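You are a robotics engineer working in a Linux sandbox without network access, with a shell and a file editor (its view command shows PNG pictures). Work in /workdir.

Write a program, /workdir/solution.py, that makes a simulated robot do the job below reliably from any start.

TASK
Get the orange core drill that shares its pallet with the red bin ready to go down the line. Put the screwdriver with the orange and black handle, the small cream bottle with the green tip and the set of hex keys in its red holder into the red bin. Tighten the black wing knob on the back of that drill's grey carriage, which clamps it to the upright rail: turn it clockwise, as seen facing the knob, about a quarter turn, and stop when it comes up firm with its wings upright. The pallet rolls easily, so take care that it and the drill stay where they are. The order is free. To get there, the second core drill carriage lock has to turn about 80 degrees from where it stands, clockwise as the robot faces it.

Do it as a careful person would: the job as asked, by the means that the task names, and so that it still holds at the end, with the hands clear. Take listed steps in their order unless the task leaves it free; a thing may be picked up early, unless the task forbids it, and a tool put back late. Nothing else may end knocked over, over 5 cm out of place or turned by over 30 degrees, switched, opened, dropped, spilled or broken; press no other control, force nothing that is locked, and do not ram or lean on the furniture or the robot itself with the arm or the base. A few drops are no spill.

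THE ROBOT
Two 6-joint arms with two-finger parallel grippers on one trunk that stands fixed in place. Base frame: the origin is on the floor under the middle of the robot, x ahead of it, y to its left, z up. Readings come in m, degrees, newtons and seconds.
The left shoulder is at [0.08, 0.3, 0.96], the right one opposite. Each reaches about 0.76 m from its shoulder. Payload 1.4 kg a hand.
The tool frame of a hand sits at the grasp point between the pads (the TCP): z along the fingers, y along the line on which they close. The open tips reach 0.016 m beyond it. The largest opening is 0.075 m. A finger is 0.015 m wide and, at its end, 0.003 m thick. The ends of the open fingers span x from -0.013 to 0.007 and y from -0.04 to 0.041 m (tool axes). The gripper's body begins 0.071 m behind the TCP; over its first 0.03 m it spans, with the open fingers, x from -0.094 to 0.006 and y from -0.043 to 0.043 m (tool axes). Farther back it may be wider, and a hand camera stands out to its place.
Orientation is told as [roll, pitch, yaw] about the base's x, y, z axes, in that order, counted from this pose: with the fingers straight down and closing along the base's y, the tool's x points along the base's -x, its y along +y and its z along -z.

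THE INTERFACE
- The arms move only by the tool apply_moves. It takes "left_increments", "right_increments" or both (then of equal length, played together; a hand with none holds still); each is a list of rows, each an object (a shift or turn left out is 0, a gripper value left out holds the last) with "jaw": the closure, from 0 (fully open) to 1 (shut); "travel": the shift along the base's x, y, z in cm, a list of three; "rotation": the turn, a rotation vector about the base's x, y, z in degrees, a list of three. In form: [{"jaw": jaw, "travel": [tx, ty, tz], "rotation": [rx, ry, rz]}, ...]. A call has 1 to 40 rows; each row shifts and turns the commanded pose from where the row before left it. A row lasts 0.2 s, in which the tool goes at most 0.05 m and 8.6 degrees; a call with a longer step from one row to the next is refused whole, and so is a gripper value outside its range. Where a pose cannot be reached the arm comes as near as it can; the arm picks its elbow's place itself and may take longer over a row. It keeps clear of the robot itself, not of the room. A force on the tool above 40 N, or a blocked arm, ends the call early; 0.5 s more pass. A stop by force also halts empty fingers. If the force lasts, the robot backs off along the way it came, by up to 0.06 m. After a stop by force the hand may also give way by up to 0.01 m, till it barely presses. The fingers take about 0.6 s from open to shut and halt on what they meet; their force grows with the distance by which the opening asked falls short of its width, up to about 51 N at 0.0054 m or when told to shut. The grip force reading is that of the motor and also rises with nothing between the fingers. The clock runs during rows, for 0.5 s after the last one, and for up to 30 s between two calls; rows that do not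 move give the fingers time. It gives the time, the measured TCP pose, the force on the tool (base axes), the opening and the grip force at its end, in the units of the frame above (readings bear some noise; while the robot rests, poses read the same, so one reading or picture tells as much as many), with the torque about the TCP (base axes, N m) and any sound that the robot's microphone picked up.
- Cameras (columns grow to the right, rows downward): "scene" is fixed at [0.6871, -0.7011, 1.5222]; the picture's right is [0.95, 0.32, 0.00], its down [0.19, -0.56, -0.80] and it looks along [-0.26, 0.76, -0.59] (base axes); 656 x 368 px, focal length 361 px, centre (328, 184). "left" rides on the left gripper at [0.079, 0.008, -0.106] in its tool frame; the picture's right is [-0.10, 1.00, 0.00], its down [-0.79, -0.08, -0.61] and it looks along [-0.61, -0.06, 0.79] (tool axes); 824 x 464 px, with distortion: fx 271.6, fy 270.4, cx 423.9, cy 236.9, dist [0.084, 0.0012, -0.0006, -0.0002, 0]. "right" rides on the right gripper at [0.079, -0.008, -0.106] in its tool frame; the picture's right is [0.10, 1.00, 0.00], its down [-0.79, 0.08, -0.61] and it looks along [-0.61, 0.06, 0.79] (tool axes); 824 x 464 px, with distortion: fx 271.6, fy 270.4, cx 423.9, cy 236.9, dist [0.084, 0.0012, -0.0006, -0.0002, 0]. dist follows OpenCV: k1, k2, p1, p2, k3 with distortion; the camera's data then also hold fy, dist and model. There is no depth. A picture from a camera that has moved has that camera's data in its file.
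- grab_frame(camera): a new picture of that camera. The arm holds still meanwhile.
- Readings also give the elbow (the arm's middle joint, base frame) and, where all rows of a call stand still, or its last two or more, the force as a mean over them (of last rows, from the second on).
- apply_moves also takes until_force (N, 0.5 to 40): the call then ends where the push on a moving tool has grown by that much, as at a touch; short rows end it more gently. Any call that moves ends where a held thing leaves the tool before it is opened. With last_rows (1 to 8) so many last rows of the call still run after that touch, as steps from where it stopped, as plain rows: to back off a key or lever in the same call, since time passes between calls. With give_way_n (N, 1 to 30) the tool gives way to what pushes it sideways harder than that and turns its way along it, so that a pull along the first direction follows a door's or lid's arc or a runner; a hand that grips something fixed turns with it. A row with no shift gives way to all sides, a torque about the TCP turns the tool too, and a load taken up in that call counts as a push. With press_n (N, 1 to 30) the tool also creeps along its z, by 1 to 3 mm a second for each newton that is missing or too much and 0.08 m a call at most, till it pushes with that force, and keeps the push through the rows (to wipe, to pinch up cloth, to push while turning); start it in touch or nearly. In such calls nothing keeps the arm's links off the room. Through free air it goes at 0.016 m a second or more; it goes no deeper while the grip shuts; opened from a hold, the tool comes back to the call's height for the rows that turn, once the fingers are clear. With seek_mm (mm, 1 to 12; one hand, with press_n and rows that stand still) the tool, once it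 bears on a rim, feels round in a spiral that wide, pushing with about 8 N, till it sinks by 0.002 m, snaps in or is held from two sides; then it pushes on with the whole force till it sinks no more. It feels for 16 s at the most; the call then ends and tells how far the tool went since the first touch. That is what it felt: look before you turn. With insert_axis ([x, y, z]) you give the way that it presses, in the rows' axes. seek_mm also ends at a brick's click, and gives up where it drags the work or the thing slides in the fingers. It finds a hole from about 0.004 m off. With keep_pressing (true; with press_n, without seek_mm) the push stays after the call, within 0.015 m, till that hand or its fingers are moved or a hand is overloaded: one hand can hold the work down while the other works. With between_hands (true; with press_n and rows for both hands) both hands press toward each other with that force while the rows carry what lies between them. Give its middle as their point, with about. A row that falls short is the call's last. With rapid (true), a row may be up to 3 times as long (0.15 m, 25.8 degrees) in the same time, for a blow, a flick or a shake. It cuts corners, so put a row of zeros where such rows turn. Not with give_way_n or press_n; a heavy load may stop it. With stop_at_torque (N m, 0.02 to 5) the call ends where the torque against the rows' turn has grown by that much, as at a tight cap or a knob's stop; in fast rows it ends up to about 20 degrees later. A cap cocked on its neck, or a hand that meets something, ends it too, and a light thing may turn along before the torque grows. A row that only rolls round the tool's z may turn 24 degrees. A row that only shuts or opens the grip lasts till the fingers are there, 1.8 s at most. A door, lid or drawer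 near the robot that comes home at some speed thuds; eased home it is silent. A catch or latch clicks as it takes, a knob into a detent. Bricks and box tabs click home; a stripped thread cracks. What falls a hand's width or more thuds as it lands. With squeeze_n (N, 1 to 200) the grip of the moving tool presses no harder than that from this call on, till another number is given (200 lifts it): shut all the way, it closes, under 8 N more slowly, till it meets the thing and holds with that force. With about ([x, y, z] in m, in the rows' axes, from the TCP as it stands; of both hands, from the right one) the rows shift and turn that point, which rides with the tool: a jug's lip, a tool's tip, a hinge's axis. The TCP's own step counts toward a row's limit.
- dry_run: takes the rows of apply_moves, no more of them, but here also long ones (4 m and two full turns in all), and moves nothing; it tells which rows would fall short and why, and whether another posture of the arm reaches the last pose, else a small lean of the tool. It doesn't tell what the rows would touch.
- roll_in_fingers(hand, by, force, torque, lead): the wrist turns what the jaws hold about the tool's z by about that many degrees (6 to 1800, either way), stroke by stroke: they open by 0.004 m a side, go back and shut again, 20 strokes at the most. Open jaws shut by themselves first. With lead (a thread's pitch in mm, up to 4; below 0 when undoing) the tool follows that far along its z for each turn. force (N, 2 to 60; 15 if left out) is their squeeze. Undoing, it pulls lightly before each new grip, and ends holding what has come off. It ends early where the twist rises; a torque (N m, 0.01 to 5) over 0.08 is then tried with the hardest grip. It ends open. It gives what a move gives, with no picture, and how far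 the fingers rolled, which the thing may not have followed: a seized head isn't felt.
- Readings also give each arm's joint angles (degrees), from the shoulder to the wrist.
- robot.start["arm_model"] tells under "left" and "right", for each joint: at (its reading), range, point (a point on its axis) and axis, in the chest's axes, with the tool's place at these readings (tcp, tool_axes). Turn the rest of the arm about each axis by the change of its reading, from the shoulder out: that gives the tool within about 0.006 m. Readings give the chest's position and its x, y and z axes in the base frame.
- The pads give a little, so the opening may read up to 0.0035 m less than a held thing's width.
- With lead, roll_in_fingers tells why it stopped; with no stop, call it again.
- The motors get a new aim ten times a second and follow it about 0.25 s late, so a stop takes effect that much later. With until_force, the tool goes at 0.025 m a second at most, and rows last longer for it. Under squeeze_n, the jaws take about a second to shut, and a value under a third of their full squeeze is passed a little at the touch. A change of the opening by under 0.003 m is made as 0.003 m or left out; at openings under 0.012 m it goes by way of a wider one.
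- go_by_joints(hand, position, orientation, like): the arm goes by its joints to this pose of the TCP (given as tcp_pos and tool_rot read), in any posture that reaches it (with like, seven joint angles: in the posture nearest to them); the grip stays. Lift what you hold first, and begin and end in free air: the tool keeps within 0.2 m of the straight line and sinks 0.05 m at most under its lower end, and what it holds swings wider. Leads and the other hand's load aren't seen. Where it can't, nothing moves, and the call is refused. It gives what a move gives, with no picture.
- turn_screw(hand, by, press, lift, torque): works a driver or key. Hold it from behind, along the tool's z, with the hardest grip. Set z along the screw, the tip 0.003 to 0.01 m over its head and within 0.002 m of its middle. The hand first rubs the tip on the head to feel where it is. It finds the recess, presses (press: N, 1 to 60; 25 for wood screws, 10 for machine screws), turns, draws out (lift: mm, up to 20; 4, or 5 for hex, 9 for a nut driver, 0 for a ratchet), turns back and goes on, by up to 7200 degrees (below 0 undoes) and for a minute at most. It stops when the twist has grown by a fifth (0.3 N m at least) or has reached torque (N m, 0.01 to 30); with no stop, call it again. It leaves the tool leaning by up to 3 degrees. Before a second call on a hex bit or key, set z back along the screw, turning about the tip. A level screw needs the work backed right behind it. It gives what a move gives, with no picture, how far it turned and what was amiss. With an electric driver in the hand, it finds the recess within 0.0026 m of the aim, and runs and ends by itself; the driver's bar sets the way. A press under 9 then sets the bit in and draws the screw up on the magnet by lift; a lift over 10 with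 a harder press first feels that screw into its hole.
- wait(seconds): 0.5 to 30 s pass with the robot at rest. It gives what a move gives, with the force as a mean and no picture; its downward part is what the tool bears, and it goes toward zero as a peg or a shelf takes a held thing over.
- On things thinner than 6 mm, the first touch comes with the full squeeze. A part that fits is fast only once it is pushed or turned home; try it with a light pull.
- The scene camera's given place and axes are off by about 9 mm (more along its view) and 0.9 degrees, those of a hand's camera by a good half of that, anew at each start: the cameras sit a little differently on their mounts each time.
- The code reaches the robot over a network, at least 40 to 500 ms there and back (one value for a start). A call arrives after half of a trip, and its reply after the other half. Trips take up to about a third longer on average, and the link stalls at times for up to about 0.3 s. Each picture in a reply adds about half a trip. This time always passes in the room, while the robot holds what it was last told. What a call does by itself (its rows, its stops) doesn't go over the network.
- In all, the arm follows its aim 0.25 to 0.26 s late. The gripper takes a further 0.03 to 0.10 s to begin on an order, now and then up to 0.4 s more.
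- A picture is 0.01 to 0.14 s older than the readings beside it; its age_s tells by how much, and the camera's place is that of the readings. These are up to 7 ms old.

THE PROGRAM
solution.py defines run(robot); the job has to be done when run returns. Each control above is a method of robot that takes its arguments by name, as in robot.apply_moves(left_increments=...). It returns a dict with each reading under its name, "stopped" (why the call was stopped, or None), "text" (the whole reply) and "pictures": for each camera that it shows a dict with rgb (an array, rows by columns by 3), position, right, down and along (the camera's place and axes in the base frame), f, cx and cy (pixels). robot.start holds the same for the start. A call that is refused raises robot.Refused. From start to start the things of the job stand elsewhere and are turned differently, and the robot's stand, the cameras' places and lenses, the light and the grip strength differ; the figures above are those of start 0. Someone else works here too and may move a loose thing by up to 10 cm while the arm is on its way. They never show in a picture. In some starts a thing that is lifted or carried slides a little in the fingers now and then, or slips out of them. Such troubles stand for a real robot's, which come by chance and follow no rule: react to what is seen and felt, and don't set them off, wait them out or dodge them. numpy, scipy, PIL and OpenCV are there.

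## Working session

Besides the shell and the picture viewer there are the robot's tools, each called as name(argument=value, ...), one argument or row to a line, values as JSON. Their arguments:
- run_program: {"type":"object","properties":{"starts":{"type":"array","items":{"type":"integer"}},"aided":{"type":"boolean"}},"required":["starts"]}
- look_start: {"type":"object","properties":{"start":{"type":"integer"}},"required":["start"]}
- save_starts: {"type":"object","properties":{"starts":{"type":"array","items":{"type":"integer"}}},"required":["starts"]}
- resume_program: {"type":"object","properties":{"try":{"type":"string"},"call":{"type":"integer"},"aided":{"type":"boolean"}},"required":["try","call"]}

Start 0 reads:
time_s: 0.0
left_tcp_pos: [0.397, 0.2976, 0.8855]
left_tool_rot: [-0.4, 0.0, -0.5]
left_ft_force: [-0.2, -0.2, 0.1]
left_torque: [-0.02, -0.02, -0.04]
left_grip_width: 0.0751
left_finger_force: 0.1
left_joint angles: [0.2, 26.7, 0.0, 93.2, 60.1, 89.6, -0.2]
left_elbow: [0.1991, 0.2991, 1.1961]
right_tcp_pos: [0.3976, -0.3001, 0.8847]
right_tool_rot: [0.3, -0.2, 0.1]
right_ft_force: [0.6, -0.2, 0.1]
right_torque: [0.0, -0.01, -0.01]
right_grip_width: 0.0751
right_finger_force: 0.1
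right_joint angles: [-0.1, 26.7, 0.0, 93.3, 59.7, 89.7, -0.3]
right_elbow: [0.199, -0.2997, 1.196]
chest position: [0.0001, 0.0002, 0.9602]
chest axes: [[1.0, 0.0, 0.0], [0.0, 1.0, 0.0], [0.0, 0.0, 1.0]]
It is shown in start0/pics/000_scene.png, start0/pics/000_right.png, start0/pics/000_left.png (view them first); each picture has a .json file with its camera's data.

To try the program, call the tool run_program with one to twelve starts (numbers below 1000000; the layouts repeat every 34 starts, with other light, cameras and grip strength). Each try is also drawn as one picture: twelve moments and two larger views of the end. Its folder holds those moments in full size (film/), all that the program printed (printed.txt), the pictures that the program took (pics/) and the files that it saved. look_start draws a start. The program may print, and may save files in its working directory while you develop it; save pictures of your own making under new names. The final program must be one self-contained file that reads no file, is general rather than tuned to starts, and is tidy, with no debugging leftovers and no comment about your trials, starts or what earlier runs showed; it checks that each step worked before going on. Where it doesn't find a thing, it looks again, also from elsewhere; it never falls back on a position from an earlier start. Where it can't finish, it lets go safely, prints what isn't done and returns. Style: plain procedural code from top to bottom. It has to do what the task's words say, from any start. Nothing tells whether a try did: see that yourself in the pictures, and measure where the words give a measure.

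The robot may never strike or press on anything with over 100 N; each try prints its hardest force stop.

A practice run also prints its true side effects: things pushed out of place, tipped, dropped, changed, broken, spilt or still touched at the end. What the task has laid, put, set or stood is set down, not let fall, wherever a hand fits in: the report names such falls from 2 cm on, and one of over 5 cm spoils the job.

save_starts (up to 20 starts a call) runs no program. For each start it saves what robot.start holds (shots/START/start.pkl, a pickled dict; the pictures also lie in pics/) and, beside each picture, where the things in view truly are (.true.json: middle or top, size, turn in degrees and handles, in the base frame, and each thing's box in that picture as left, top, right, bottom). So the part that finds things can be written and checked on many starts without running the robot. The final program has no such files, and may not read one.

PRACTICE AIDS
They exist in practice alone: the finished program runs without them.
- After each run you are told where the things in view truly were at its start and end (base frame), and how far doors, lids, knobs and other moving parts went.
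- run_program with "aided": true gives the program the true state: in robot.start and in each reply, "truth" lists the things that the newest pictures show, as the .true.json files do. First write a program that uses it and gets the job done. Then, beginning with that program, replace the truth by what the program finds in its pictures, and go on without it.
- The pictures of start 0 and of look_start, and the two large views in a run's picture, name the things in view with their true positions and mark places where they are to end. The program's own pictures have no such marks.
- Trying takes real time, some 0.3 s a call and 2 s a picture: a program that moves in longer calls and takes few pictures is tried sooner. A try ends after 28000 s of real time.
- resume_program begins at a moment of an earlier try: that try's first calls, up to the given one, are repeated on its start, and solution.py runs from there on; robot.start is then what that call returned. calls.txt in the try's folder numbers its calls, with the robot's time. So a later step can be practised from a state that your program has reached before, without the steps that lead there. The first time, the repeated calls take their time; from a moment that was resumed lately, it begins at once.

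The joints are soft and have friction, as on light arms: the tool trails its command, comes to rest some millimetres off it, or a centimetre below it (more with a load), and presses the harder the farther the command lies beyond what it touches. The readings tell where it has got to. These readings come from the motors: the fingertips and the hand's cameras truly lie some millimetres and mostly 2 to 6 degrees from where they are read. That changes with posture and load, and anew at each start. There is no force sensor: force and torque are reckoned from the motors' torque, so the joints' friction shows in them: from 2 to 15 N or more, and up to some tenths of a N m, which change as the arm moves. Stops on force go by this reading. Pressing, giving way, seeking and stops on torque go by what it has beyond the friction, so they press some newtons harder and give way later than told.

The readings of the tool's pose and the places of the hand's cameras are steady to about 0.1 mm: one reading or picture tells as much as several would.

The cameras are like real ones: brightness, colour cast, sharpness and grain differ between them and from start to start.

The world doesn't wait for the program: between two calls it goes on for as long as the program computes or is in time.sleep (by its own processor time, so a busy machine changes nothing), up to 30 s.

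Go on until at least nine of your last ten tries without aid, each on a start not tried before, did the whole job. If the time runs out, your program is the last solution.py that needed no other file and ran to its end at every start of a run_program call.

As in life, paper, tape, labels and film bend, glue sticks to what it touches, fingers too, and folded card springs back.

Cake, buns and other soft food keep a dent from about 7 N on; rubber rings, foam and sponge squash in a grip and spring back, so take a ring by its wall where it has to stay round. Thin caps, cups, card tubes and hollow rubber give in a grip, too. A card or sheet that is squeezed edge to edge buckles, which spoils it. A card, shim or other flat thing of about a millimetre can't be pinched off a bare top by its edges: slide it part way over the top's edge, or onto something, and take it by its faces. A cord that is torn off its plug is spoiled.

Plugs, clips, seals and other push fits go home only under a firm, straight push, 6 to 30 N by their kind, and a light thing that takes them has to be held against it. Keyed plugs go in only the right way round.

```bash
cd /workdir; ls -laR . | head -50; cat start0/pics/*.json | head -150; nproc; free -g; python3 -V; pip list 2>/dev/null
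```

```text
.:
total 16
drwxr-xr-x  4 agent agent 4096 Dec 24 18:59 .
drwxr-xr-x 22 root  root  4096 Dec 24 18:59 ..
drwxr-xr-x  2 agent agent 4096 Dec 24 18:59 pics
drwxr-xr-x  3 agent agent 4096 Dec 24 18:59 start0

./pics:
total 8
drwxr-xr-x 2 agent agent 4096 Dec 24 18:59 .
drwxr-xr-x 4 agent agent 4096 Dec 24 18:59 ..

./start0:
total 12
drwxr-xr-x 3 agent agent 4096 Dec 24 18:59 .
drwxr-xr-x 4 agent agent 4096 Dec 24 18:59 ..
drwxr-xr-x 2 agent agent 4096 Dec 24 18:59 pics

./start0/pics:
total 1440
drwxr-xr-x 2 agent agent   4096 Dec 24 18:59 .
drwxr-xr-x 3 agent agent   4096 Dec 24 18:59 ..
-rw-r--r-- 1 agent agent    278 Jan  1  1970 000_left.json
-rw-r--r-- 1 agent agent 483931 Jan  1  1970 000_left.png
-rw-r--r-- 1 agent agent    271 Jan  1  1970 000_right.json
-rw-r--r-- 1 agent agent 573138 Jan  1  1970 000_right.png
-rw-r--r-- 1 agent agent    198 Jan  1  1970 000_scene.json
-rw-r--r-- 1 agent agent 393046 Jan  1  1970 000_scene.png
{"position": [0.3173, 0.3069, 0.9913], "right": [0.1053, 0.9945, -0.0064], "down": [0.7867, -0.0794, 0.6122], "along": [0.6083, -0.0694, -0.7907], "f": 271.6, "cx": 423.9, "cy": 236.9, "fy": 270.4, "dist": [0.084, 0.0012, -0.0006, -0.0002, 0], "model": "radial", "age_s": 0.041}{"position": [0.3177, -0.3089, 0.9904], "right": [-0.1, 0.995, 0.0052], "down": [0.785, 0.0756, 0.6148], "along": [0.6113, 0.0656, -0.7886], "f": 271.6, "cx": 423.9, "cy": 236.9, "fy": 270.4, "dist": [0.084, 0.0012, -0.0006, -0.0002, 0], "model": "radial", "age_s": 0.03}{"position": [0.6871, -0.7011, 1.5222], "right": [0.9477, 0.3192, 0.0], "down": [0.1897, -0.5632, -0.8043], "along": [-0.2568, 0.7622, -0.5942], "f": 361.4, "cx": 328.0, "cy": 184.0, "age_s": 0.037}2
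               total        used        free      shared  buff/cache   available
Mem:               3           0           3           0           0           3
Swap:              0           0           0
Python 3.13.15
```

View /workdir/start0/pics/000_scene.png

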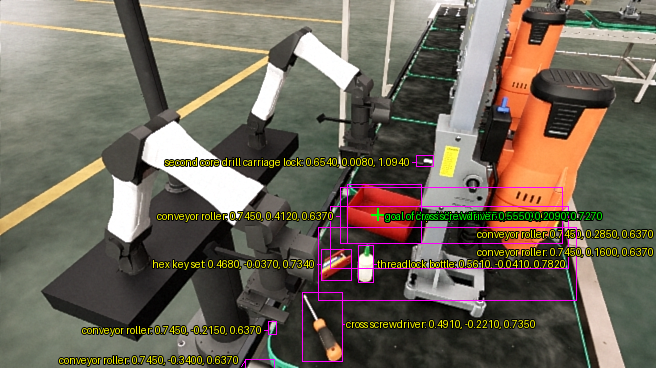

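View /workdir/start0/pics/000_right.png

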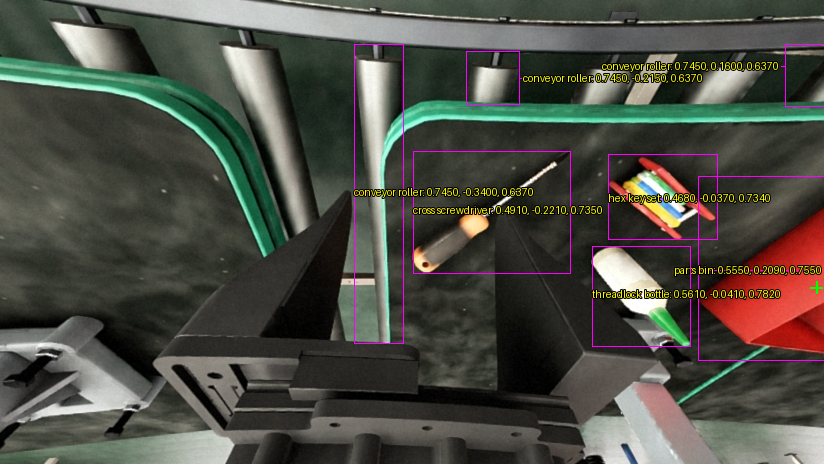

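View /workdir/start0/pics/000_left.png

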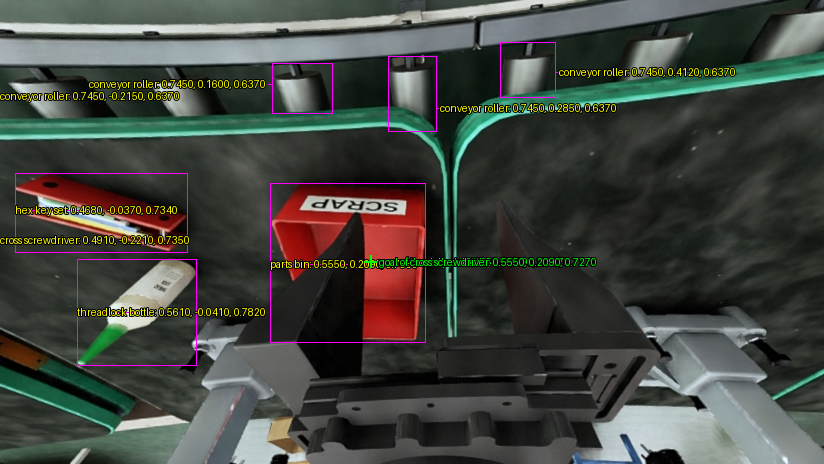

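save_starts(
  starts=[0,1,2,3,4,5,6,7,8,9,10,11,12,13,14,15,16,17,18,19],
)

```text
shots/0: start.pkl, pics/000_scene.true.json, pics/000_right.true.json, pics/000_left.true.json
shots/1: start.pkl, pics/000_scene.true.json, pics/000_right.true.json, pics/000_left.true.json
shots/2: start.pkl, pics/000_scene.true.json, pics/000_right.true.json, pics/000_left.true.json
shots/3: start.pkl, pics/000_scene.true.json, pics/000_right.true.json, pics/000_left.true.json
shots/4: start.pkl, pics/000_scene.true.json, pics/000_right.true.json, pics/000_left.true.json
shots/5: start.pkl, pics/000_scene.true.json, pics/000_right.true.json, pics/000_left.true.json
shots/6: start.pkl, pics/000_scene.true.json, pics/000_right.true.json, pics/000_left.true.json
shots/7: start.pkl, pics/000_scene.true.json, pics/000_right.true.json, pics/000_left.true.json
shots/8: start.pkl, pics/000_scene.true.json, pics/000_right.true.json, pics/000_left.true.json
shots/9: start.pkl, pics/000_scene.true.json, pics/000_right.true.json, pics/000_left.true.json
shots/10: start.pkl, pics/000_scene.true.json, pics/000_right.true.json, pics/000_left.true.json
shots/11: start.pkl, pics/000_scene.true.json, pics/000_right.true.json, pics/000_left.true.json
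shots/12: start.pkl, pics/000_scene.true.json, pics/000_right.true.json, pics/000_left.true.json
shots/13: start.pkl, pics/000_scene.true.json, pics/000_right.true.json, pics/000_left.true.json
shots/14: start.pkl, pics/000_scene.true.json, pics/000_right.true.json, pics/000_left.true.json
shots/15: start.pkl, pics/000_scene.true.json, pics/000_right.true.json, pics/000_left.true.json
shots/16: start.pkl, pics/000_scene.true.json, pics/000_right.true.json, pics/000_left.true.json
shots/17: start.pkl, pics/000_scene.true.json, pics/000_right.true.json, pics/000_left.true.json
shots/18: start.pkl, pics/000_scene.true.json, pics/000_right.true.json, pics/000_left.true.json
shots/19: start.pkl, pics/000_scene.true.json, pics/000_right.true.json, pics/000_left.true.json
```

look_start(
  start=1,
)

```text
time_s: 0.0
left_tcp_pos: [0.3939, 0.3009, 0.8911]
left_tool_rot: [-0.4, 0.7, 0.0]
left_ft_force: [-1.0, 0.0, 0.4]
left_torque: [-0.01, 0.03, -0.03]
left_grip_width: 0.075
left_finger_force: 0.1
left_joint angles: [-0.3, 26.4, 0.0, 92.4, 61.9, 89.6, -0.3]
left_elbow: [0.1969, 0.3012, 1.1959]
right_tcp_pos: [0.3978, -0.2987, 0.8844]
right_tool_rot: [0.4, -0.2, 0.3]
right_ft_force: [-0.1, 0.0, -0.4]
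right_torque: [-0.03, -0.02, 0.01]
right_grip_width: 0.075
right_finger_force: 0.0
right_joint angles: [0.0, 26.7, 0.0, 93.3, 59.7, 89.6, -0.3]
right_elbow: [0.1992, -0.3, 1.1961]
chest position: [-0.0, -0.0001, 0.96]
chest axes: [[1.0, 0.0, 0.0], [0.0, 1.0, 0.0], [0.0, 0.0, 1.0]]
pictures: runs/002_start1/pics/000_scene.png, runs/002_start1/pics/000_right.png, runs/002_start1/pics/000_left.png
```

save_starts(
  starts=[20,21,22,23,24,25,26,27,28,29,30,31,32,33,34,35,36,37,38,39],
)

```text
shots/20: start.pkl, pics/000_scene.true.json, pics/000_right.true.json, pics/000_left.true.json
shots/21: start.pkl, pics/000_scene.true.json, pics/000_right.true.json, pics/000_left.true.json
shots/22: start.pkl, pics/000_scene.true.json, pics/000_right.true.json, pics/000_left.true.json
shots/23: start.pkl, pics/000_scene.true.json, pics/000_right.true.json, pics/000_left.true.json
shots/24: start.pkl, pics/000_scene.true.json, pics/000_right.true.json, pics/000_left.true.json
shots/25: start.pkl, pics/000_scene.true.json, pics/000_right.true.json, pics/000_left.true.json
shots/26: start.pkl, pics/000_scene.true.json, pics/000_right.true.json, pics/000_left.true.json
shots/27: start.pkl, pics/000_scene.true.json, pics/000_right.true.json, pics/000_left.true.json
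shots/28: start.pkl, pics/000_scene.true.json, pics/000_right.true.json, pics/000_left.true.json
shots/29: start.pkl, pics/000_scene.true.json, pics/000_right.true.json, pics/000_left.true.json
shots/30: start.pkl, pics/000_scene.true.json, pics/000_right.true.json, pics/000_left.true.json
shots/31: start.pkl, pics/000_scene.true.json, pics/000_right.true.json, pics/000_left.true.json
shots/32: start.pkl, pics/000_scene.true.json, pics/000_right.true.json, pics/000_left.true.json
shots/33: start.pkl, pics/000_scene.true.json, pics/000_right.true.json, pics/000_left.true.json
shots/34: start.pkl, pics/000_scene.true.json, pics/000_right.true.json, pics/000_left.true.json
shots/35: start.pkl, pics/000_scene.true.json, pics/000_right.true.json, pics/000_left.true.json
shots/36: start.pkl, pics/000_scene.true.json, pics/000_right.true.json, pics/000_left.true.json
shots/37: start.pkl, pics/000_scene.true.json, pics/000_right.true.json, pics/000_left.true.json
shots/38: start.pkl, pics/000_scene.true.json, pics/000_right.true.json, pics/000_left.true.json
shots/39: start.pkl, pics/000_scene.true.json, pics/000_right.true.json, pics/000_left.true.json
```

```bash
cd /workdir; ls -R shots/0; cat shots/0/pics/000_scene.true.json; echo; cat shots/0/pics/000_left.true.json; echo; python3 -c "
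import pickle, numpy as np
d=pickle.load(open('shots/0/start.pkl','rb'))
for k,v in d.items():
    if k=='pictures':
        for c,p in v.items():
            print(c,{a:(b if a!='rgb' else b.shape) for a,b in p.items()})
    else: print(k,v)
import cv2, scipy; print(cv2.__version__, scipy.__version__, np.__version__)
"; python3 -c "import torch" ; python3 -c "import sklearn"; python3 -c "import matplotlib"; which gcc cc g++
```

```text
shots/0:
pics
start.pkl

shots/0/pics:
000_left.json
000_left.png
000_left.true.json
000_right.json
000_right.png
000_right.true.json
000_scene.json
000_scene.png
000_scene.true.json
{"time_s": 0.0, "things": [{"name": "hex key set", "centre": [0.468, -0.037, 0.734], "size": [0.105, 0.036, 0.028], "yaw": 58.0, "tilt": 0, "foot_top_z": [0.72, 0.748], "box": [321, 249, 351, 280]}, {"name": "parts bin", "centre": [0.555, 0.209, 0.755], "size": [0.14, 0.2, 0.07], "yaw": -98.0, "tilt": 0, "foot_top_z": [0.72, 0.79], "box": [347, 184, 421, 243]}, {"name": "threadlock bottle", "centre": [0.561, -0.041, 0.782], "size": [0.038, 0.038, 0.125], "yaw": -147.0, "tilt": 0, "foot_top_z": [0.72, 0.845], "box": [358, 245, 373, 282]}, {"name": "cross screwdriver", "centre": [0.491, -0.221, 0.735], "size": [0.204, 0.034, 0.031], "yaw": 136.0, "tilt": 0, "foot_top_z": [0.72, 0.751], "handles": [[0.531, -0.261, 0.735]], "box": [302, 292, 342, 361]}, {"name": "second core drill carriage lock", "centre": [0.654, 0.008, 1.094], "handles": [[0.65, 0.008, 1.094]], "moves": "turns", "axis": [1.0, 0.02, 0.0], "pivot": [0.66, 0.008, 1.094], "now": 90.0, "shut_open": [0.0, 180.0], "box": [416, 155, 433, 166]}, {"name": "conveyor roller", "centre": [0.745, 0.285, 0.637], "moves": "turns", "axis": [-1.0, 0.0, 0.0], "pivot": [0.745, 0.285, 0.637], "now": -0.0, "shut_open":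 [0.0, 360.0], "box": [330, 206, 568, 268]}, {"name": "conveyor roller", "centre": [0.745, -0.34, 0.637], "moves": "turns", "axis": [-1.0, 0.0, 0.0], "pivot": [0.745, -0.34, 0.637], "now": 0.0, "shut_open": [0.0, 360.0], "box": [245, 359, 274, 368]}, {"name": "conveyor roller", "centre": [0.745, -0.215, 0.637], "moves": "turns", "axis": [-1.0, 0.0, 0.0], "pivot": [0.745, -0.215, 0.637], "now": -0.0, "shut_open": [0.0, 360.0], "box": [268, 321, 276, 334]}, {"name": "conveyor roller", "centre": [0.745, 0.412, 0.637], "moves": "turns", "axis": [-1.0, 0.0, 0.0], "pivot": [0.745, 0.412, 0.637], "now": -0.0, "shut_open": [0.0, 360.0], "box": [340, 187, 562, 243]}, {"name": "conveyor roller", "centre": [0.745, 0.16, 0.637], "moves": "turns", "axis": [-1.0, 0.0, 0.0], "pivot": [0.745, 0.16, 0.637], "now": -0.0, "shut_open": [0.0, 360.0], "box": [318, 227, 576, 300]}]}
{"time_s": 0.0, "things": [{"name": "hex key set", "centre": [0.468, -0.037, 0.734], "size": [0.105, 0.036, 0.028], "yaw": 58.0, "tilt": 0, "foot_top_z": [0.72, 0.748], "box": [15, 173, 187, 252]}, {"name": "parts bin", "centre": [0.555, 0.209, 0.755], "size": [0.14, 0.2, 0.07], "yaw": -98.0, "tilt": 0, "foot_top_z": [0.72, 0.79], "box": [270, 183, 425, 342]}, {"name": "threadlock bottle", "centre": [0.561, -0.041, 0.782], "size": [0.038, 0.038, 0.125], "yaw": -147.0, "tilt": 0, "foot_top_z": [0.72, 0.845], "box": [77, 259, 196, 365]}, {"name": "cross screwdriver", "centre": [0.491, -0.221, 0.735], "size": [0.204, 0.034, 0.031], "yaw": 136.0, "tilt": 0, "foot_top_z": [0.72, 0.751], "handles": [[0.531, -0.261, 0.735]], "box": [-60, 182, -33, 304]}, {"name": "second core drill carriage lock", "centre": [0.654, 0.008, 1.094], "handles": [[0.65, 0.008, 1.094]], "moves": "turns", "axis": [1.0, 0.02, 0.0], "pivot": [0.66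, 0.008, 1.094], "now": 90.0, "shut_open": [0.0, 180.0]}, {"name": "conveyor roller", "centre": [0.745, 0.285, 0.637], "moves": "turns", "axis": [-1.0, 0.0, 0.0], "pivot": [0.745, 0.285, 0.637], "now": -0.0, "shut_open": [0.0, 360.0], "box": [388, 56, 436, 131]}, {"name": "conveyor roller", "centre": [0.745, -0.34, 0.637], "moves": "turns", "axis": [-1.0, 0.0, 0.0], "pivot": [0.745, -0.34, 0.637], "now": 0.0, "shut_open": [0.0, 360.0]}, {"name": "conveyor roller", "centre": [0.745, -0.215, 0.637], "moves": "turns", "axis": [-1.0, 0.0, 0.0], "pivot": [0.745, -0.215, 0.637], "now": -0.0, "shut_open": [0.0, 360.0], "box": [-68, 73, -3, 123]}, {"name": "conveyor roller", "centre": [0.745, 0.412, 0.637], "moves": "turns", "axis": [-1.0, 0.0, 0.0], "pivot": [0.745, 0.412, 0.637], "now": -0.0, "shut_open": [0.0, 360.0], "box": [500, 42, 555, 97]}, {"name": "conveyor roller", "centre": [0.745, 0.16, 0.637], "moves": "turns", "axis": [-1.0, 0.0, 0.0], "pivot": [0.745, 0.16, 0.637], "now": -0.0, "shut_open": [0.0, 360.0], "box": [272, 63, 332, 113]}]}
stopped None
text time_s: 0.0
left_tcp_pos: [0.397, 0.2976, 0.8855]
left_tool_rot: [-0.4, 0.0, -0.5]
left_ft_force: [-0.2, -0.2, 0.1]
left_torque: [-0.02, -0.02, -0.04]
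left_grip_width: 0.0751
left_finger_force: 0.1
left_joint angles: [0.2, 26.7, 0.0, 93.2, 60.1, 89.6, -0.2]
left_elbow: [0.1991, 0.2991, 1.1961]
right_tcp_pos: [0.3976, -0.3001, 0.8847]
right_tool_rot: [0.3, -0.2, 0.1]
right_ft_force: [0.6, -0.2, 0.1]
right_torque: [0.0, -0.01, -0.01]
right_grip_width: 0.0751
right_finger_force: 0.1
right_joint angles: [-0.1, 26.7, 0.0, 93.3, 59.7, 89.7, -0.3]
right_elbow: [0.199, -0.2997, 1.196]
chest position: [0.0001, 0.0002, 0.9602]
chest axes: [[1.0, 0.0, 0.0], [0.0, 1.0, 0.0], [0.0, 0.0, 1.0]]
time_s 0.0
left_tcp_pos [0.397, 0.2976, 0.8855]
left_tool_rot [-0.4, 0.0, -0.5]
left_ft_force [-0.2, -0.2, 0.1]
left_torque [-0.02, -0.02, -0.04]
left_grip_width 0.0751
left_finger_force 0.1
left_joint angles [0.2, 26.7, 0.0, 93.2, 60.1, 89.6, -0.2]
left_elbow [0.1991, 0.2991, 1.1961]
right_tcp_pos [0.3976, -0.3001, 0.8847]
right_tool_rot [0.3, -0.2, 0.1]
right_ft_force [0.6, -0.2, 0.1]
right_torque [0.0, -0.01, -0.01]
right_grip_width 0.0751
right_finger_force 0.1
right_joint angles [-0.1, 26.7, 0.0, 93.3, 59.7, 89.7, -0.3]
right_elbow [0.199, -0.2997, 1.196]
chest position [0.0001, 0.0002, 0.9602]
chest axes [[1.0, 0.0, 0.0], [0.0, 1.0, 0.0], [0.0, 0.0, 1.0]]
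scene {'position': array([ 0.6871, -0.7011,  1.5222]), 'right': array([0.9477, 0.3192, 0.    ]), 'down': array([ 0.1897, -0.5632, -0.8043]), 'along': array([-0.2568,  0.7622, -0.5942]), 'f': 361.4, 'cx': 328.0, 'cy': 184.0, 'age_s': 0.037, 'rgb': (368, 656, 3)}
right {'position': array([ 0.3177, -0.3089,  0.9904]), 'right': array([-0.1   ,  0.995 ,  0.0052]), 'down': array([0.785 , 0.0756, 0.6148]), 'along': array([ 0.6113,  0.0656, -0.7886]), 'f': 271.6, 'cx': 423.9, 'cy': 236.9, 'fy': 270.4, 'dist': array([ 0.084 ,  0.0012, -0.0006, -0.0002,  0.    ]), 'model': 'radial', 'age_s': 0.03, 'rgb': (464, 824, 3)}
left {'position': array([0.3173, 0.3069, 0.9913]), 'right': array([ 0.1053,  0.9945, -0.0064]), 'down': array([ 0.7867, -0.0794,  0.6122]), 'along': array([ 0.6083, -0.0694, -0.7907]), 'f': 271.6, 'cx': 423.9, 'cy': 236.9, 'fy': 270.4, 'dist': array([ 0.084 ,  0.0012, -0.0006, -0.0002,  0.    ]), 'model': 'radial', 'age_s': 0.041, 'rgb': (464, 824, 3)}
arm_model {'left': {'at': [0.25, 26.71, 0.0, 93.2, 60.12, 89.59, -0.23], 'range': [[-148.0, 173.0], [-88.0, 118.0], [0.0, 0.0], [2.0, 175.0], [-88.0, 88.0], [2.0, 178.0], [-118.0, 118.0]], 'point': [[0.06, 0.3, -0.0409], [0.08, 0.2999, 0.0], [0.08, 0.2999, 0.0], [0.1987, 0.2994, 0.2358], [0.441, 0.2983, 0.1657], [0.4804, 0.2982, 0.0917], [0.4409, 0.2981, 0.0564]], 'axis': [[0.0, 0.0, -1.0], [0.0043, 1.0, 0.0], [0.0, 0.0, 0.0], [0.0043, 1.0, 0.0], [0.0043, 1.0, 0.0], [1.0, -0.0043, -0.0006], [0.0006, 0.0072, 1.0]], 'slides': [False, False, False, False, False, False, False], 'tcp': [0.3968, 0.2975, -0.0746], 'tool_axes': [[-1.0, 0.0083, 0.0005], [0.0083, 0.9999, -0.0072], [-0.0006, -0.0072, -1.0]]}, 'right': {'at': [-0.13, 26.73, 0.0, 93.33, 59.75, 89.74, -0.26], 'range': [[-148.0, 173.0], [-88.0, 118.0], [0.0, 0.0], [2.0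, 175.0], [-88.0, 88.0], [2.0, 178.0], [-118.0, 118.0]], 'point': [[0.06, -0.3, -0.0409], [0.08, -0.3, 0.0], [0.08, -0.3, 0.0], [0.1988, -0.3003, 0.2358], [0.4408, -0.3009, 0.165], [0.4806, -0.301, 0.0911], [0.4412, -0.3007, 0.0557]], 'axis': [[0.0, 0.0, 1.0], [0.0023, 1.0, 0.0], [0.0, 0.0, 0.0], [0.0023, 1.0, 0.0], [0.0023, 1.0, 0.0], [-1.0, 0.0023, -0.0033], [0.0033, 0.0046, -1.0]], 'slides': [False, False, False, False, False, False, False], 'tcp': [0.3976, -0.3002, -0.0755], 'tool_axes': [[-1.0, -0.0022, -0.0033], [-0.0022, 1.0, 0.0045], [0.0033, 0.0046, -1.0]]}}
4.12.0 1.16.1 2.3.5Traceback (most recent call last):
  File "<string>", line 1, in <module>
    import torch
ModuleNotFoundError: No module named 'torch'
Traceback (most recent call last):
  File "<string>", line 1, in <module>
    import sklearn
ModuleNotFoundError: No module named 'sklearn'
Traceback (most recent call last):
  File "<string>", line 1, in <module>
    import matplotlib
ModuleNotFoundError: No module named 'matplotlib'
which: no gcc in (/usr/local/sbin:/usr/local/bin:/usr/sbin:/usr/bin:/sbin:/bin)
which: no cc in (/usr/local/sbin:/usr/local/bin:/usr/sbin:/usr/bin:/sbin:/bin)
which: no g++ in (/usr/local/sbin:/usr/local/bin:/usr/sbin:/usr/bin:/sbin:/bin)
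```

```bash
cd /workdir; mkdir -p dev out; cat > dev/lay.py <<'E'
import json,glob
for s in range(40):
    T={}
    for c in ['scene','left','right']:
        for t in json.load(open(f'shots/{s}/pics/000_{c}.true.json'))['things']:
            T[t['name']]=t
    o=f'{s:2d} '
    for n in ['hex key set','threadlock bottle','cross screwdriver','parts bin']:
        t=T.get(n)
        o+= f"{n[:3]} {t['centre'][0]:.3f} {t['centre'][1]:+.3f} {t['centre'][2]:.3f} {t['yaw']:+4.0f} | " if t else 'none | '
    t=T.get('second core drill carriage lock')
    o+=f"{t['centre']} {t['axis']} {t['now']}" if t else 'none'
    print(o, [k for k in T if k not in ['hex key set','threadlock bottle','cross screwdriver','parts bin','second core drill carriage lock','conveyor roller']], json.load(open(f'shots/{s}/pics/000_scene.json'))['position'])
E
python3 dev/lay.py
cat > dev/mont.py <<'E'
import cv2,numpy as np,sys
def mont(ims,cols,sc=1):
    h,w=ims[0].shape[:2]
    ims=[cv2.resize(i,(int(w*sc),int(h*sc)),interpolation=cv2.INTER_AREA if sc<1 else cv2.INTER_CUBIC) for i in ims]
    while len(ims)%cols: ims.append(np.zeros_like(ims[0]))
    return np.vstack([np.hstack(ims[i:i+cols]) for i in range(0,len(ims),cols)])
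if __name__=='__main__':
    out,cols,sc=sys.argv[1],int(sys.argv[2]),float(sys.argv[3])
    ims=[]
    for f in sys.argv[4:]:
        im=cv2.imread(f); 
        if ims: im=cv2.resize(im,ims[0].shape[1::-1])
        cv2.putText(im,f.replace('/pics/','/').replace('runs/','')[-40:],(5,20),0,0.6,(0,255,255),2)
        ims.append(im)
    cv2.imwrite(out,mont(ims,cols,sc))
E
python3 dev/mont.py out/m.png 3 1 shots/{1,2,3,4,5,6,7,8,9,10,11,12}/pics/000_scene.png
```

```text
 0 hex 0.468 -0.037 0.734  +58 | thr 0.561 -0.041 0.782 -147 | cro 0.491 -0.221 0.735 +136 | par 0.555 +0.209 0.755  -98 | [0.654, 0.008, 1.094] [1.0, 0.02, 0.0] 90.0 [] [0.6871, -0.7011, 1.5222]
 1 hex 0.418 -0.009 0.734  -23 | thr 0.398 -0.204 0.782   +2 | cro 0.413 -0.117 0.735  +12 | par 0.532 +0.176 0.755  -69 | [0.604, -0.042, 1.094] [1.0, 0.02, 0.0] 90.0 ['core drill', 'second pallet turntable', 'line pallet'] [0.9079, 0.6864, 1.933]
 2 hex 0.598 -0.003 0.734  -24 | thr 0.495 -0.013 0.782 +129 | cro 0.536 -0.220 0.735 +118 | par 0.558 +0.133 0.755  -91 | [0.704, -0.042, 1.094] [1.0, 0.02, 0.0] 90.0 [] [0.8799, 0.756, 1.8856]
 3 hex 0.533 -0.119 0.734 -171 | thr 0.673 -0.110 0.782  -19 | cro 0.646 -0.320 0.735   -5 | par 0.581 +0.091 0.755  -11 | [0.704, -0.092, 1.094] [1.0, 0.02, 0.0] 90.0 [] [0.3113, 0.4592, 1.7629]
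 4 hex 0.539 +0.037 0.734  +68 | thr 0.682 +0.028 0.782  -58 | cro 0.584 -0.153 0.735  -28 | par 0.585 +0.217 0.755 +113 | [0.704, 0.008, 1.094] [1.0, 0.02, 0.0] 90.0 [] [0.3833, -0.4944, 1.7576]
 5 hex 0.568 -0.038 0.734  +75 | thr 0.499 -0.018 0.782 -175 | cro 0.582 -0.280 0.735  +78 | par 0.507 +0.126 0.755  +98 | [0.654, -0.042, 1.094] [1.0, 0.02, 0.0] 90.0 ['core drill'] [0.7635, 0.4587, 1.7075]
 6 hex 0.436 -0.056 0.734  +18 | thr 0.611 -0.129 0.782 +108 | cro 0.555 -0.278 0.735 +144 | par 0.643 +0.132 0.755  +71 | [0.654, -0.092, 1.094] [1.0, 0.02, 0.0] 90.0 ['core drill', 'second pallet turntable', 'line pallet'] [0.5407, 0.5922, 1.683]
 7 hex 0.570 -0.010 0.734   +0 | thr 0.639 -0.065 0.782  -14 | cro 0.583 -0.250 0.735 +125 | par 0.544 +0.129 0.755  +69 | [0.704, -0.042, 1.094] [1.0, 0.02, 0.0] 90.0 [] [0.5555, -0.6206, 1.666]
 8 hex 0.567 -0.098 0.734  +70 | thr 0.488 -0.081 0.782 -138 | cro 0.501 -0.296 0.735 -115 | par 0.486 +0.087 0.755  -80 | [0.654, -0.092, 1.094] [1.0, 0.02, 0.0] 90.0 ['core drill', 'second pallet turntable', 'line pallet'] [0.7925, 0.3462, 1.7582]
 9 hex 0.687 +0.031 0.734  +87 | thr 0.674 -0.089 0.782  +70 | cro 0.492 -0.226 0.735  -64 | par 0.525 +0.132 0.755 -164 | [0.704, -0.042, 1.094] [1.0, 0.02, 0.0] 90.0 [] [0.6864, 0.4951, 1.7043]
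10 hex 0.546 +0.020 0.734 +153 | thr 0.590 -0.130 0.782 -121 | cro 0.651 -0.145 0.735  -92 | par 0.587 +0.208 0.755 +141 | [0.704, 0.008, 1.094] [1.0, 0.02, 0.0] 90.0 [] [0.7905, -0.4953, 1.7039]
11 hex 0.640 -0.052 0.734  -96 | thr 0.482 -0.044 0.782 -155 | cro 0.603 -0.183 0.735 -162 | par 0.559 +0.118 0.755  -93 | [0.704, -0.042, 1.094] [1.0, 0.02, 0.0] 90.0 [] [0.3113, 0.4734, 1.706]
12 hex 0.493 -0.073 0.734  +34 | thr 0.607 -0.070 0.782 -179 | cro 0.655 -0.241 0.735  +11 | par 0.534 +0.145 0.755 +154 | [0.704, -0.042, 1.094] [1.0, 0.02, 0.0] 90.0 [] [0.6773, 0.6596, 1.5787]
13 hex 0.431 -0.068 0.734  +13 | thr 0.458 -0.261 0.782 -142 | cro 0.556 -0.244 0.735  +71 | par 0.504 +0.068 0.755 -101 | [0.654, -0.092, 1.094] [1.0, 0.02, 0.0] 90.0 ['core drill', 'second pallet turntable'] [0.7294, 0.5351, 1.6464]
14 hex 0.495 +0.052 0.734 +154 | thr 0.512 -0.036 0.782 -130 | cro 0.434 -0.149 0.735  +36 | par 0.524 +0.190 0.755  +90 | [0.604, 0.008, 1.094] [1.0, 0.02, 0.0] 90.0 ['core drill'] [0.7922, -0.5131, 1.6128]
15 hex 0.570 -0.060 0.734   +0 | thr 0.575 -0.118 0.782  -41 | cro 0.588 -0.296 0.735 +104 | par 0.543 +0.076 0.755 -109 | [0.704, -0.092, 1.094] [1.0, 0.02, 0.0] 90.0 [] [0.7917, -0.7424, 1.5202]
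16 hex 0.520 +0.040 0.734   +0 | thr 0.568 -0.042 0.782  +56 | cro 0.595 -0.219 0.735  +27 | par 0.504 +0.193 0.755  -58 | [0.654, 0.008, 1.094] [1.0, 0.02, 0.0] 90.0 [] [0.6746, -0.6833, 1.5178]
17 hex 0.603 -0.066 0.734   -3 | thr 0.473 -0.123 0.782  -73 | cro 0.550 -0.338 0.735   -8 | par 0.657 +0.088 0.755  +88 | [0.704, -0.092, 1.094] [1.0, 0.02, 0.0] 90.0 [] [0.5665, 0.8935, 1.8433]
18 hex 0.492 +0.047 0.734 -151 | thr 0.570 -0.032 0.782  +76 | cro 0.597 -0.210 0.735  +11 | par 0.573 +0.207 0.755 +108 | [0.654, 0.008, 1.094] [1.0, 0.02, 0.0] 90.0 [] [0.4763, -0.5322, 1.7449]
19 hex 0.441 -0.116 0.734  -57 | thr 0.622 -0.079 0.782 +117 | cro 0.580 -0.225 0.735 -101 | par 0.588 +0.131 0.755  -95 | [0.654, -0.092, 1.094] [1.0, 0.02, 0.0] 90.0 ['core drill', 'second pallet turntable', 'line pallet'] [0.1251, 0.3781, 1.7537]
20 hex 0.435 +0.001 0.734 -120 | thr 0.571 -0.030 0.782  +96 | cro 0.472 -0.186 0.735 -176 | par 0.522 +0.209 0.755 +143 | [0.654, 0.008, 1.094] [1.0, 0.02, 0.0] 90.0 [] [0.7326, 0.4441, 1.7593]
21 hex 0.648 -0.006 0.734  -44 | thr 0.534 -0.174 0.782 +115 | cro 0.580 -0.100 0.735   +0 | par 0.529 +0.184 0.755  -53 | [0.704, 0.008, 1.094] [1.0, 0.02, 0.0] 90.0 [] [0.6959, -0.6125, 1.6046]
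22 hex 0.449 +0.037 0.734   -9 | thr 0.558 -0.038 0.782 -180 | cro 0.525 -0.227 0.735 +134 | par 0.488 +0.219 0.755   -6 | [0.604, 0.008, 1.094] [1.0, 0.02, 0.0] 90.0 ['core drill'] [0.7033, -0.6513, 1.53]
23 hex 0.480 -0.038 0.734  +18 | thr 0.586 -0.073 0.782  +79 | cro 0.438 -0.193 0.735  +66 | par 0.473 +0.135 0.755 +177 | [0.604, -0.042, 1.094] [1.0, 0.02, 0.0] 90.0 ['core drill', 'second pallet turntable', 'line pallet'] [0.7278, 0.5955, 1.5487]
24 hex 0.520 -0.010 0.734   +0 | thr 0.570 -0.101 0.782 +111 | cro 0.521 -0.232 0.735 -135 | par 0.480 +0.160 0.755  +95 | [0.654, -0.042, 1.094] [1.0, 0.02, 0.0] 90.0 ['core drill'] [0.6461, 0.5708, 1.6402]
25 hex 0.570 +0.040 0.734   +0 | thr 0.471 +0.046 0.782 +157 | cro 0.581 -0.205 0.735  +97 | par 0.574 +0.209 0.755  +34 | [0.704, 0.008, 1.094] [1.0, 0.02, 0.0] 90.0 [] [0.4332, -0.8345, 1.96]
26 hex 0.564 -0.048 0.734 -107 | thr 0.666 -0.026 0.782  -46 | cro 0.559 -0.218 0.735  -12 | par 0.512 +0.136 0.755 -170 | [0.704, -0.042, 1.094] [1.0, 0.02, 0.0] 90.0 [] [0.6224, 0.4794, 1.6902]
27 hex 0.557 -0.015 0.734  +83 | thr 0.441 -0.124 0.782  -80 | cro 0.581 -0.233 0.735  +49 | par 0.538 +0.185 0.755 -104 | [0.654, -0.042, 1.094] [1.0, 0.02, 0.0] 90.0 ['core drill'] [0.7775, -0.3794, 1.7558]
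28 hex 0.576 -0.008 0.734 -173 | thr 0.450 -0.018 0.782   -3 | cro 0.502 -0.176 0.735 -127 | par 0.507 +0.154 0.755  +93 | [0.654, 0.008, 1.094] [1.0, 0.02, 0.0] 90.0 [] [0.1025, -0.3886, 1.6965]
29 hex 0.496 -0.025 0.734  +92 | thr 0.481 -0.156 0.782 +123 | cro 0.572 -0.220 0.735  +98 | par 0.550 +0.232 0.755  -73 | [0.704, 0.008, 1.094] [1.0, 0.02, 0.0] 90.0 [] [0.6336, 0.5337, 1.7366]
30 hex 0.596 -0.075 0.734   -5 | thr 0.503 -0.094 0.782 -112 | cro 0.546 -0.286 0.735  +48 | par 0.516 +0.050 0.755  -96 | [0.704, -0.092, 1.094] [1.0, 0.02, 0.0] 90.0 [] [0.5913, -0.6055, 1.7024]
31 hex 0.538 -0.026 0.734  +99 | thr 0.469 +0.010 0.782  +72 | cro 0.465 -0.233 0.735   -8 | par 0.452 +0.191 0.755  +96 | [0.604, 0.008, 1.094] [1.0, 0.02, 0.0] 90.0 ['core drill'] [0.7446, -0.3632, 1.7142]
32 hex 0.600 -0.054 0.734 +156 | thr 0.438 -0.095 0.782  -11 | cro 0.540 -0.187 0.735 +174 | par 0.505 +0.119 0.755  -79 | [0.654, -0.042, 1.094] [1.0, 0.02, 0.0] 90.0 ['core drill'] [0.815, -0.5538, 1.524]
33 hex 0.568 -0.103 0.734  -92 | thr 0.514 -0.083 0.782 -176 | cro 0.462 -0.234 0.735 +122 | par 0.592 +0.082 0.755  -93 | [0.654, -0.092, 1.094] [1.0, 0.02, 0.0] 90.0 ['core drill', 'second pallet turntable', 'line pallet'] [0.6438, 0.5176, 1.6993]
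34 hex 0.468 -0.037 0.734  +58 | thr 0.561 -0.041 0.782 -147 | cro 0.491 -0.221 0.735 +136 | par 0.555 +0.209 0.755  -98 | [0.654, 0.008, 1.094] [1.0, 0.02, 0.0] 90.0 [] [0.8133, 0.628, 1.5309]
35 hex 0.418 -0.009 0.734  -23 | thr 0.398 -0.204 0.782   +2 | cro 0.413 -0.117 0.735  +12 | par 0.532 +0.176 0.755  -69 | [0.604, -0.042, 1.094] [1.0, 0.02, 0.0] 90.0 ['core drill', 'second pallet turntable', 'line pallet'] [0.865, 0.8132, 1.8459]
36 hex 0.598 -0.003 0.734  -24 | thr 0.495 -0.013 0.782 +129 | cro 0.536 -0.220 0.735 +118 | par 0.558 +0.133 0.755  -91 | [0.704, -0.042, 1.094] [1.0, 0.02, 0.0] 90.0 [] [0.8085, 0.5227, 1.6255]
37 hex 0.533 -0.119 0.734 -171 | thr 0.673 -0.110 0.782  -19 | cro 0.646 -0.320 0.735   -5 | par 0.581 +0.091 0.755  -11 | [0.704, -0.092, 1.094] [1.0, 0.02, 0.0] 90.0 [] [0.667, -0.6587, 1.6517]
38 hex 0.539 +0.037 0.734  +68 | thr 0.682 +0.028 0.782  -58 | cro 0.584 -0.153 0.735  -28 | par 0.585 +0.217 0.755 +113 | [0.704, 0.008, 1.094] [1.0, 0.02, 0.0] 90.0 [] [0.5503, -0.5795, 1.6996]
39 hex 0.568 -0.038 0.734  +75 | thr 0.499 -0.018 0.782 -175 | cro 0.582 -0.280 0.735  +78 | par 0.507 +0.126 0.755  +98 | [0.654, -0.042, 1.094] [1.0, 0.02, 0.0] 90.0 ['core drill'] [0.4464, -0.6175, 1.7225]
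```

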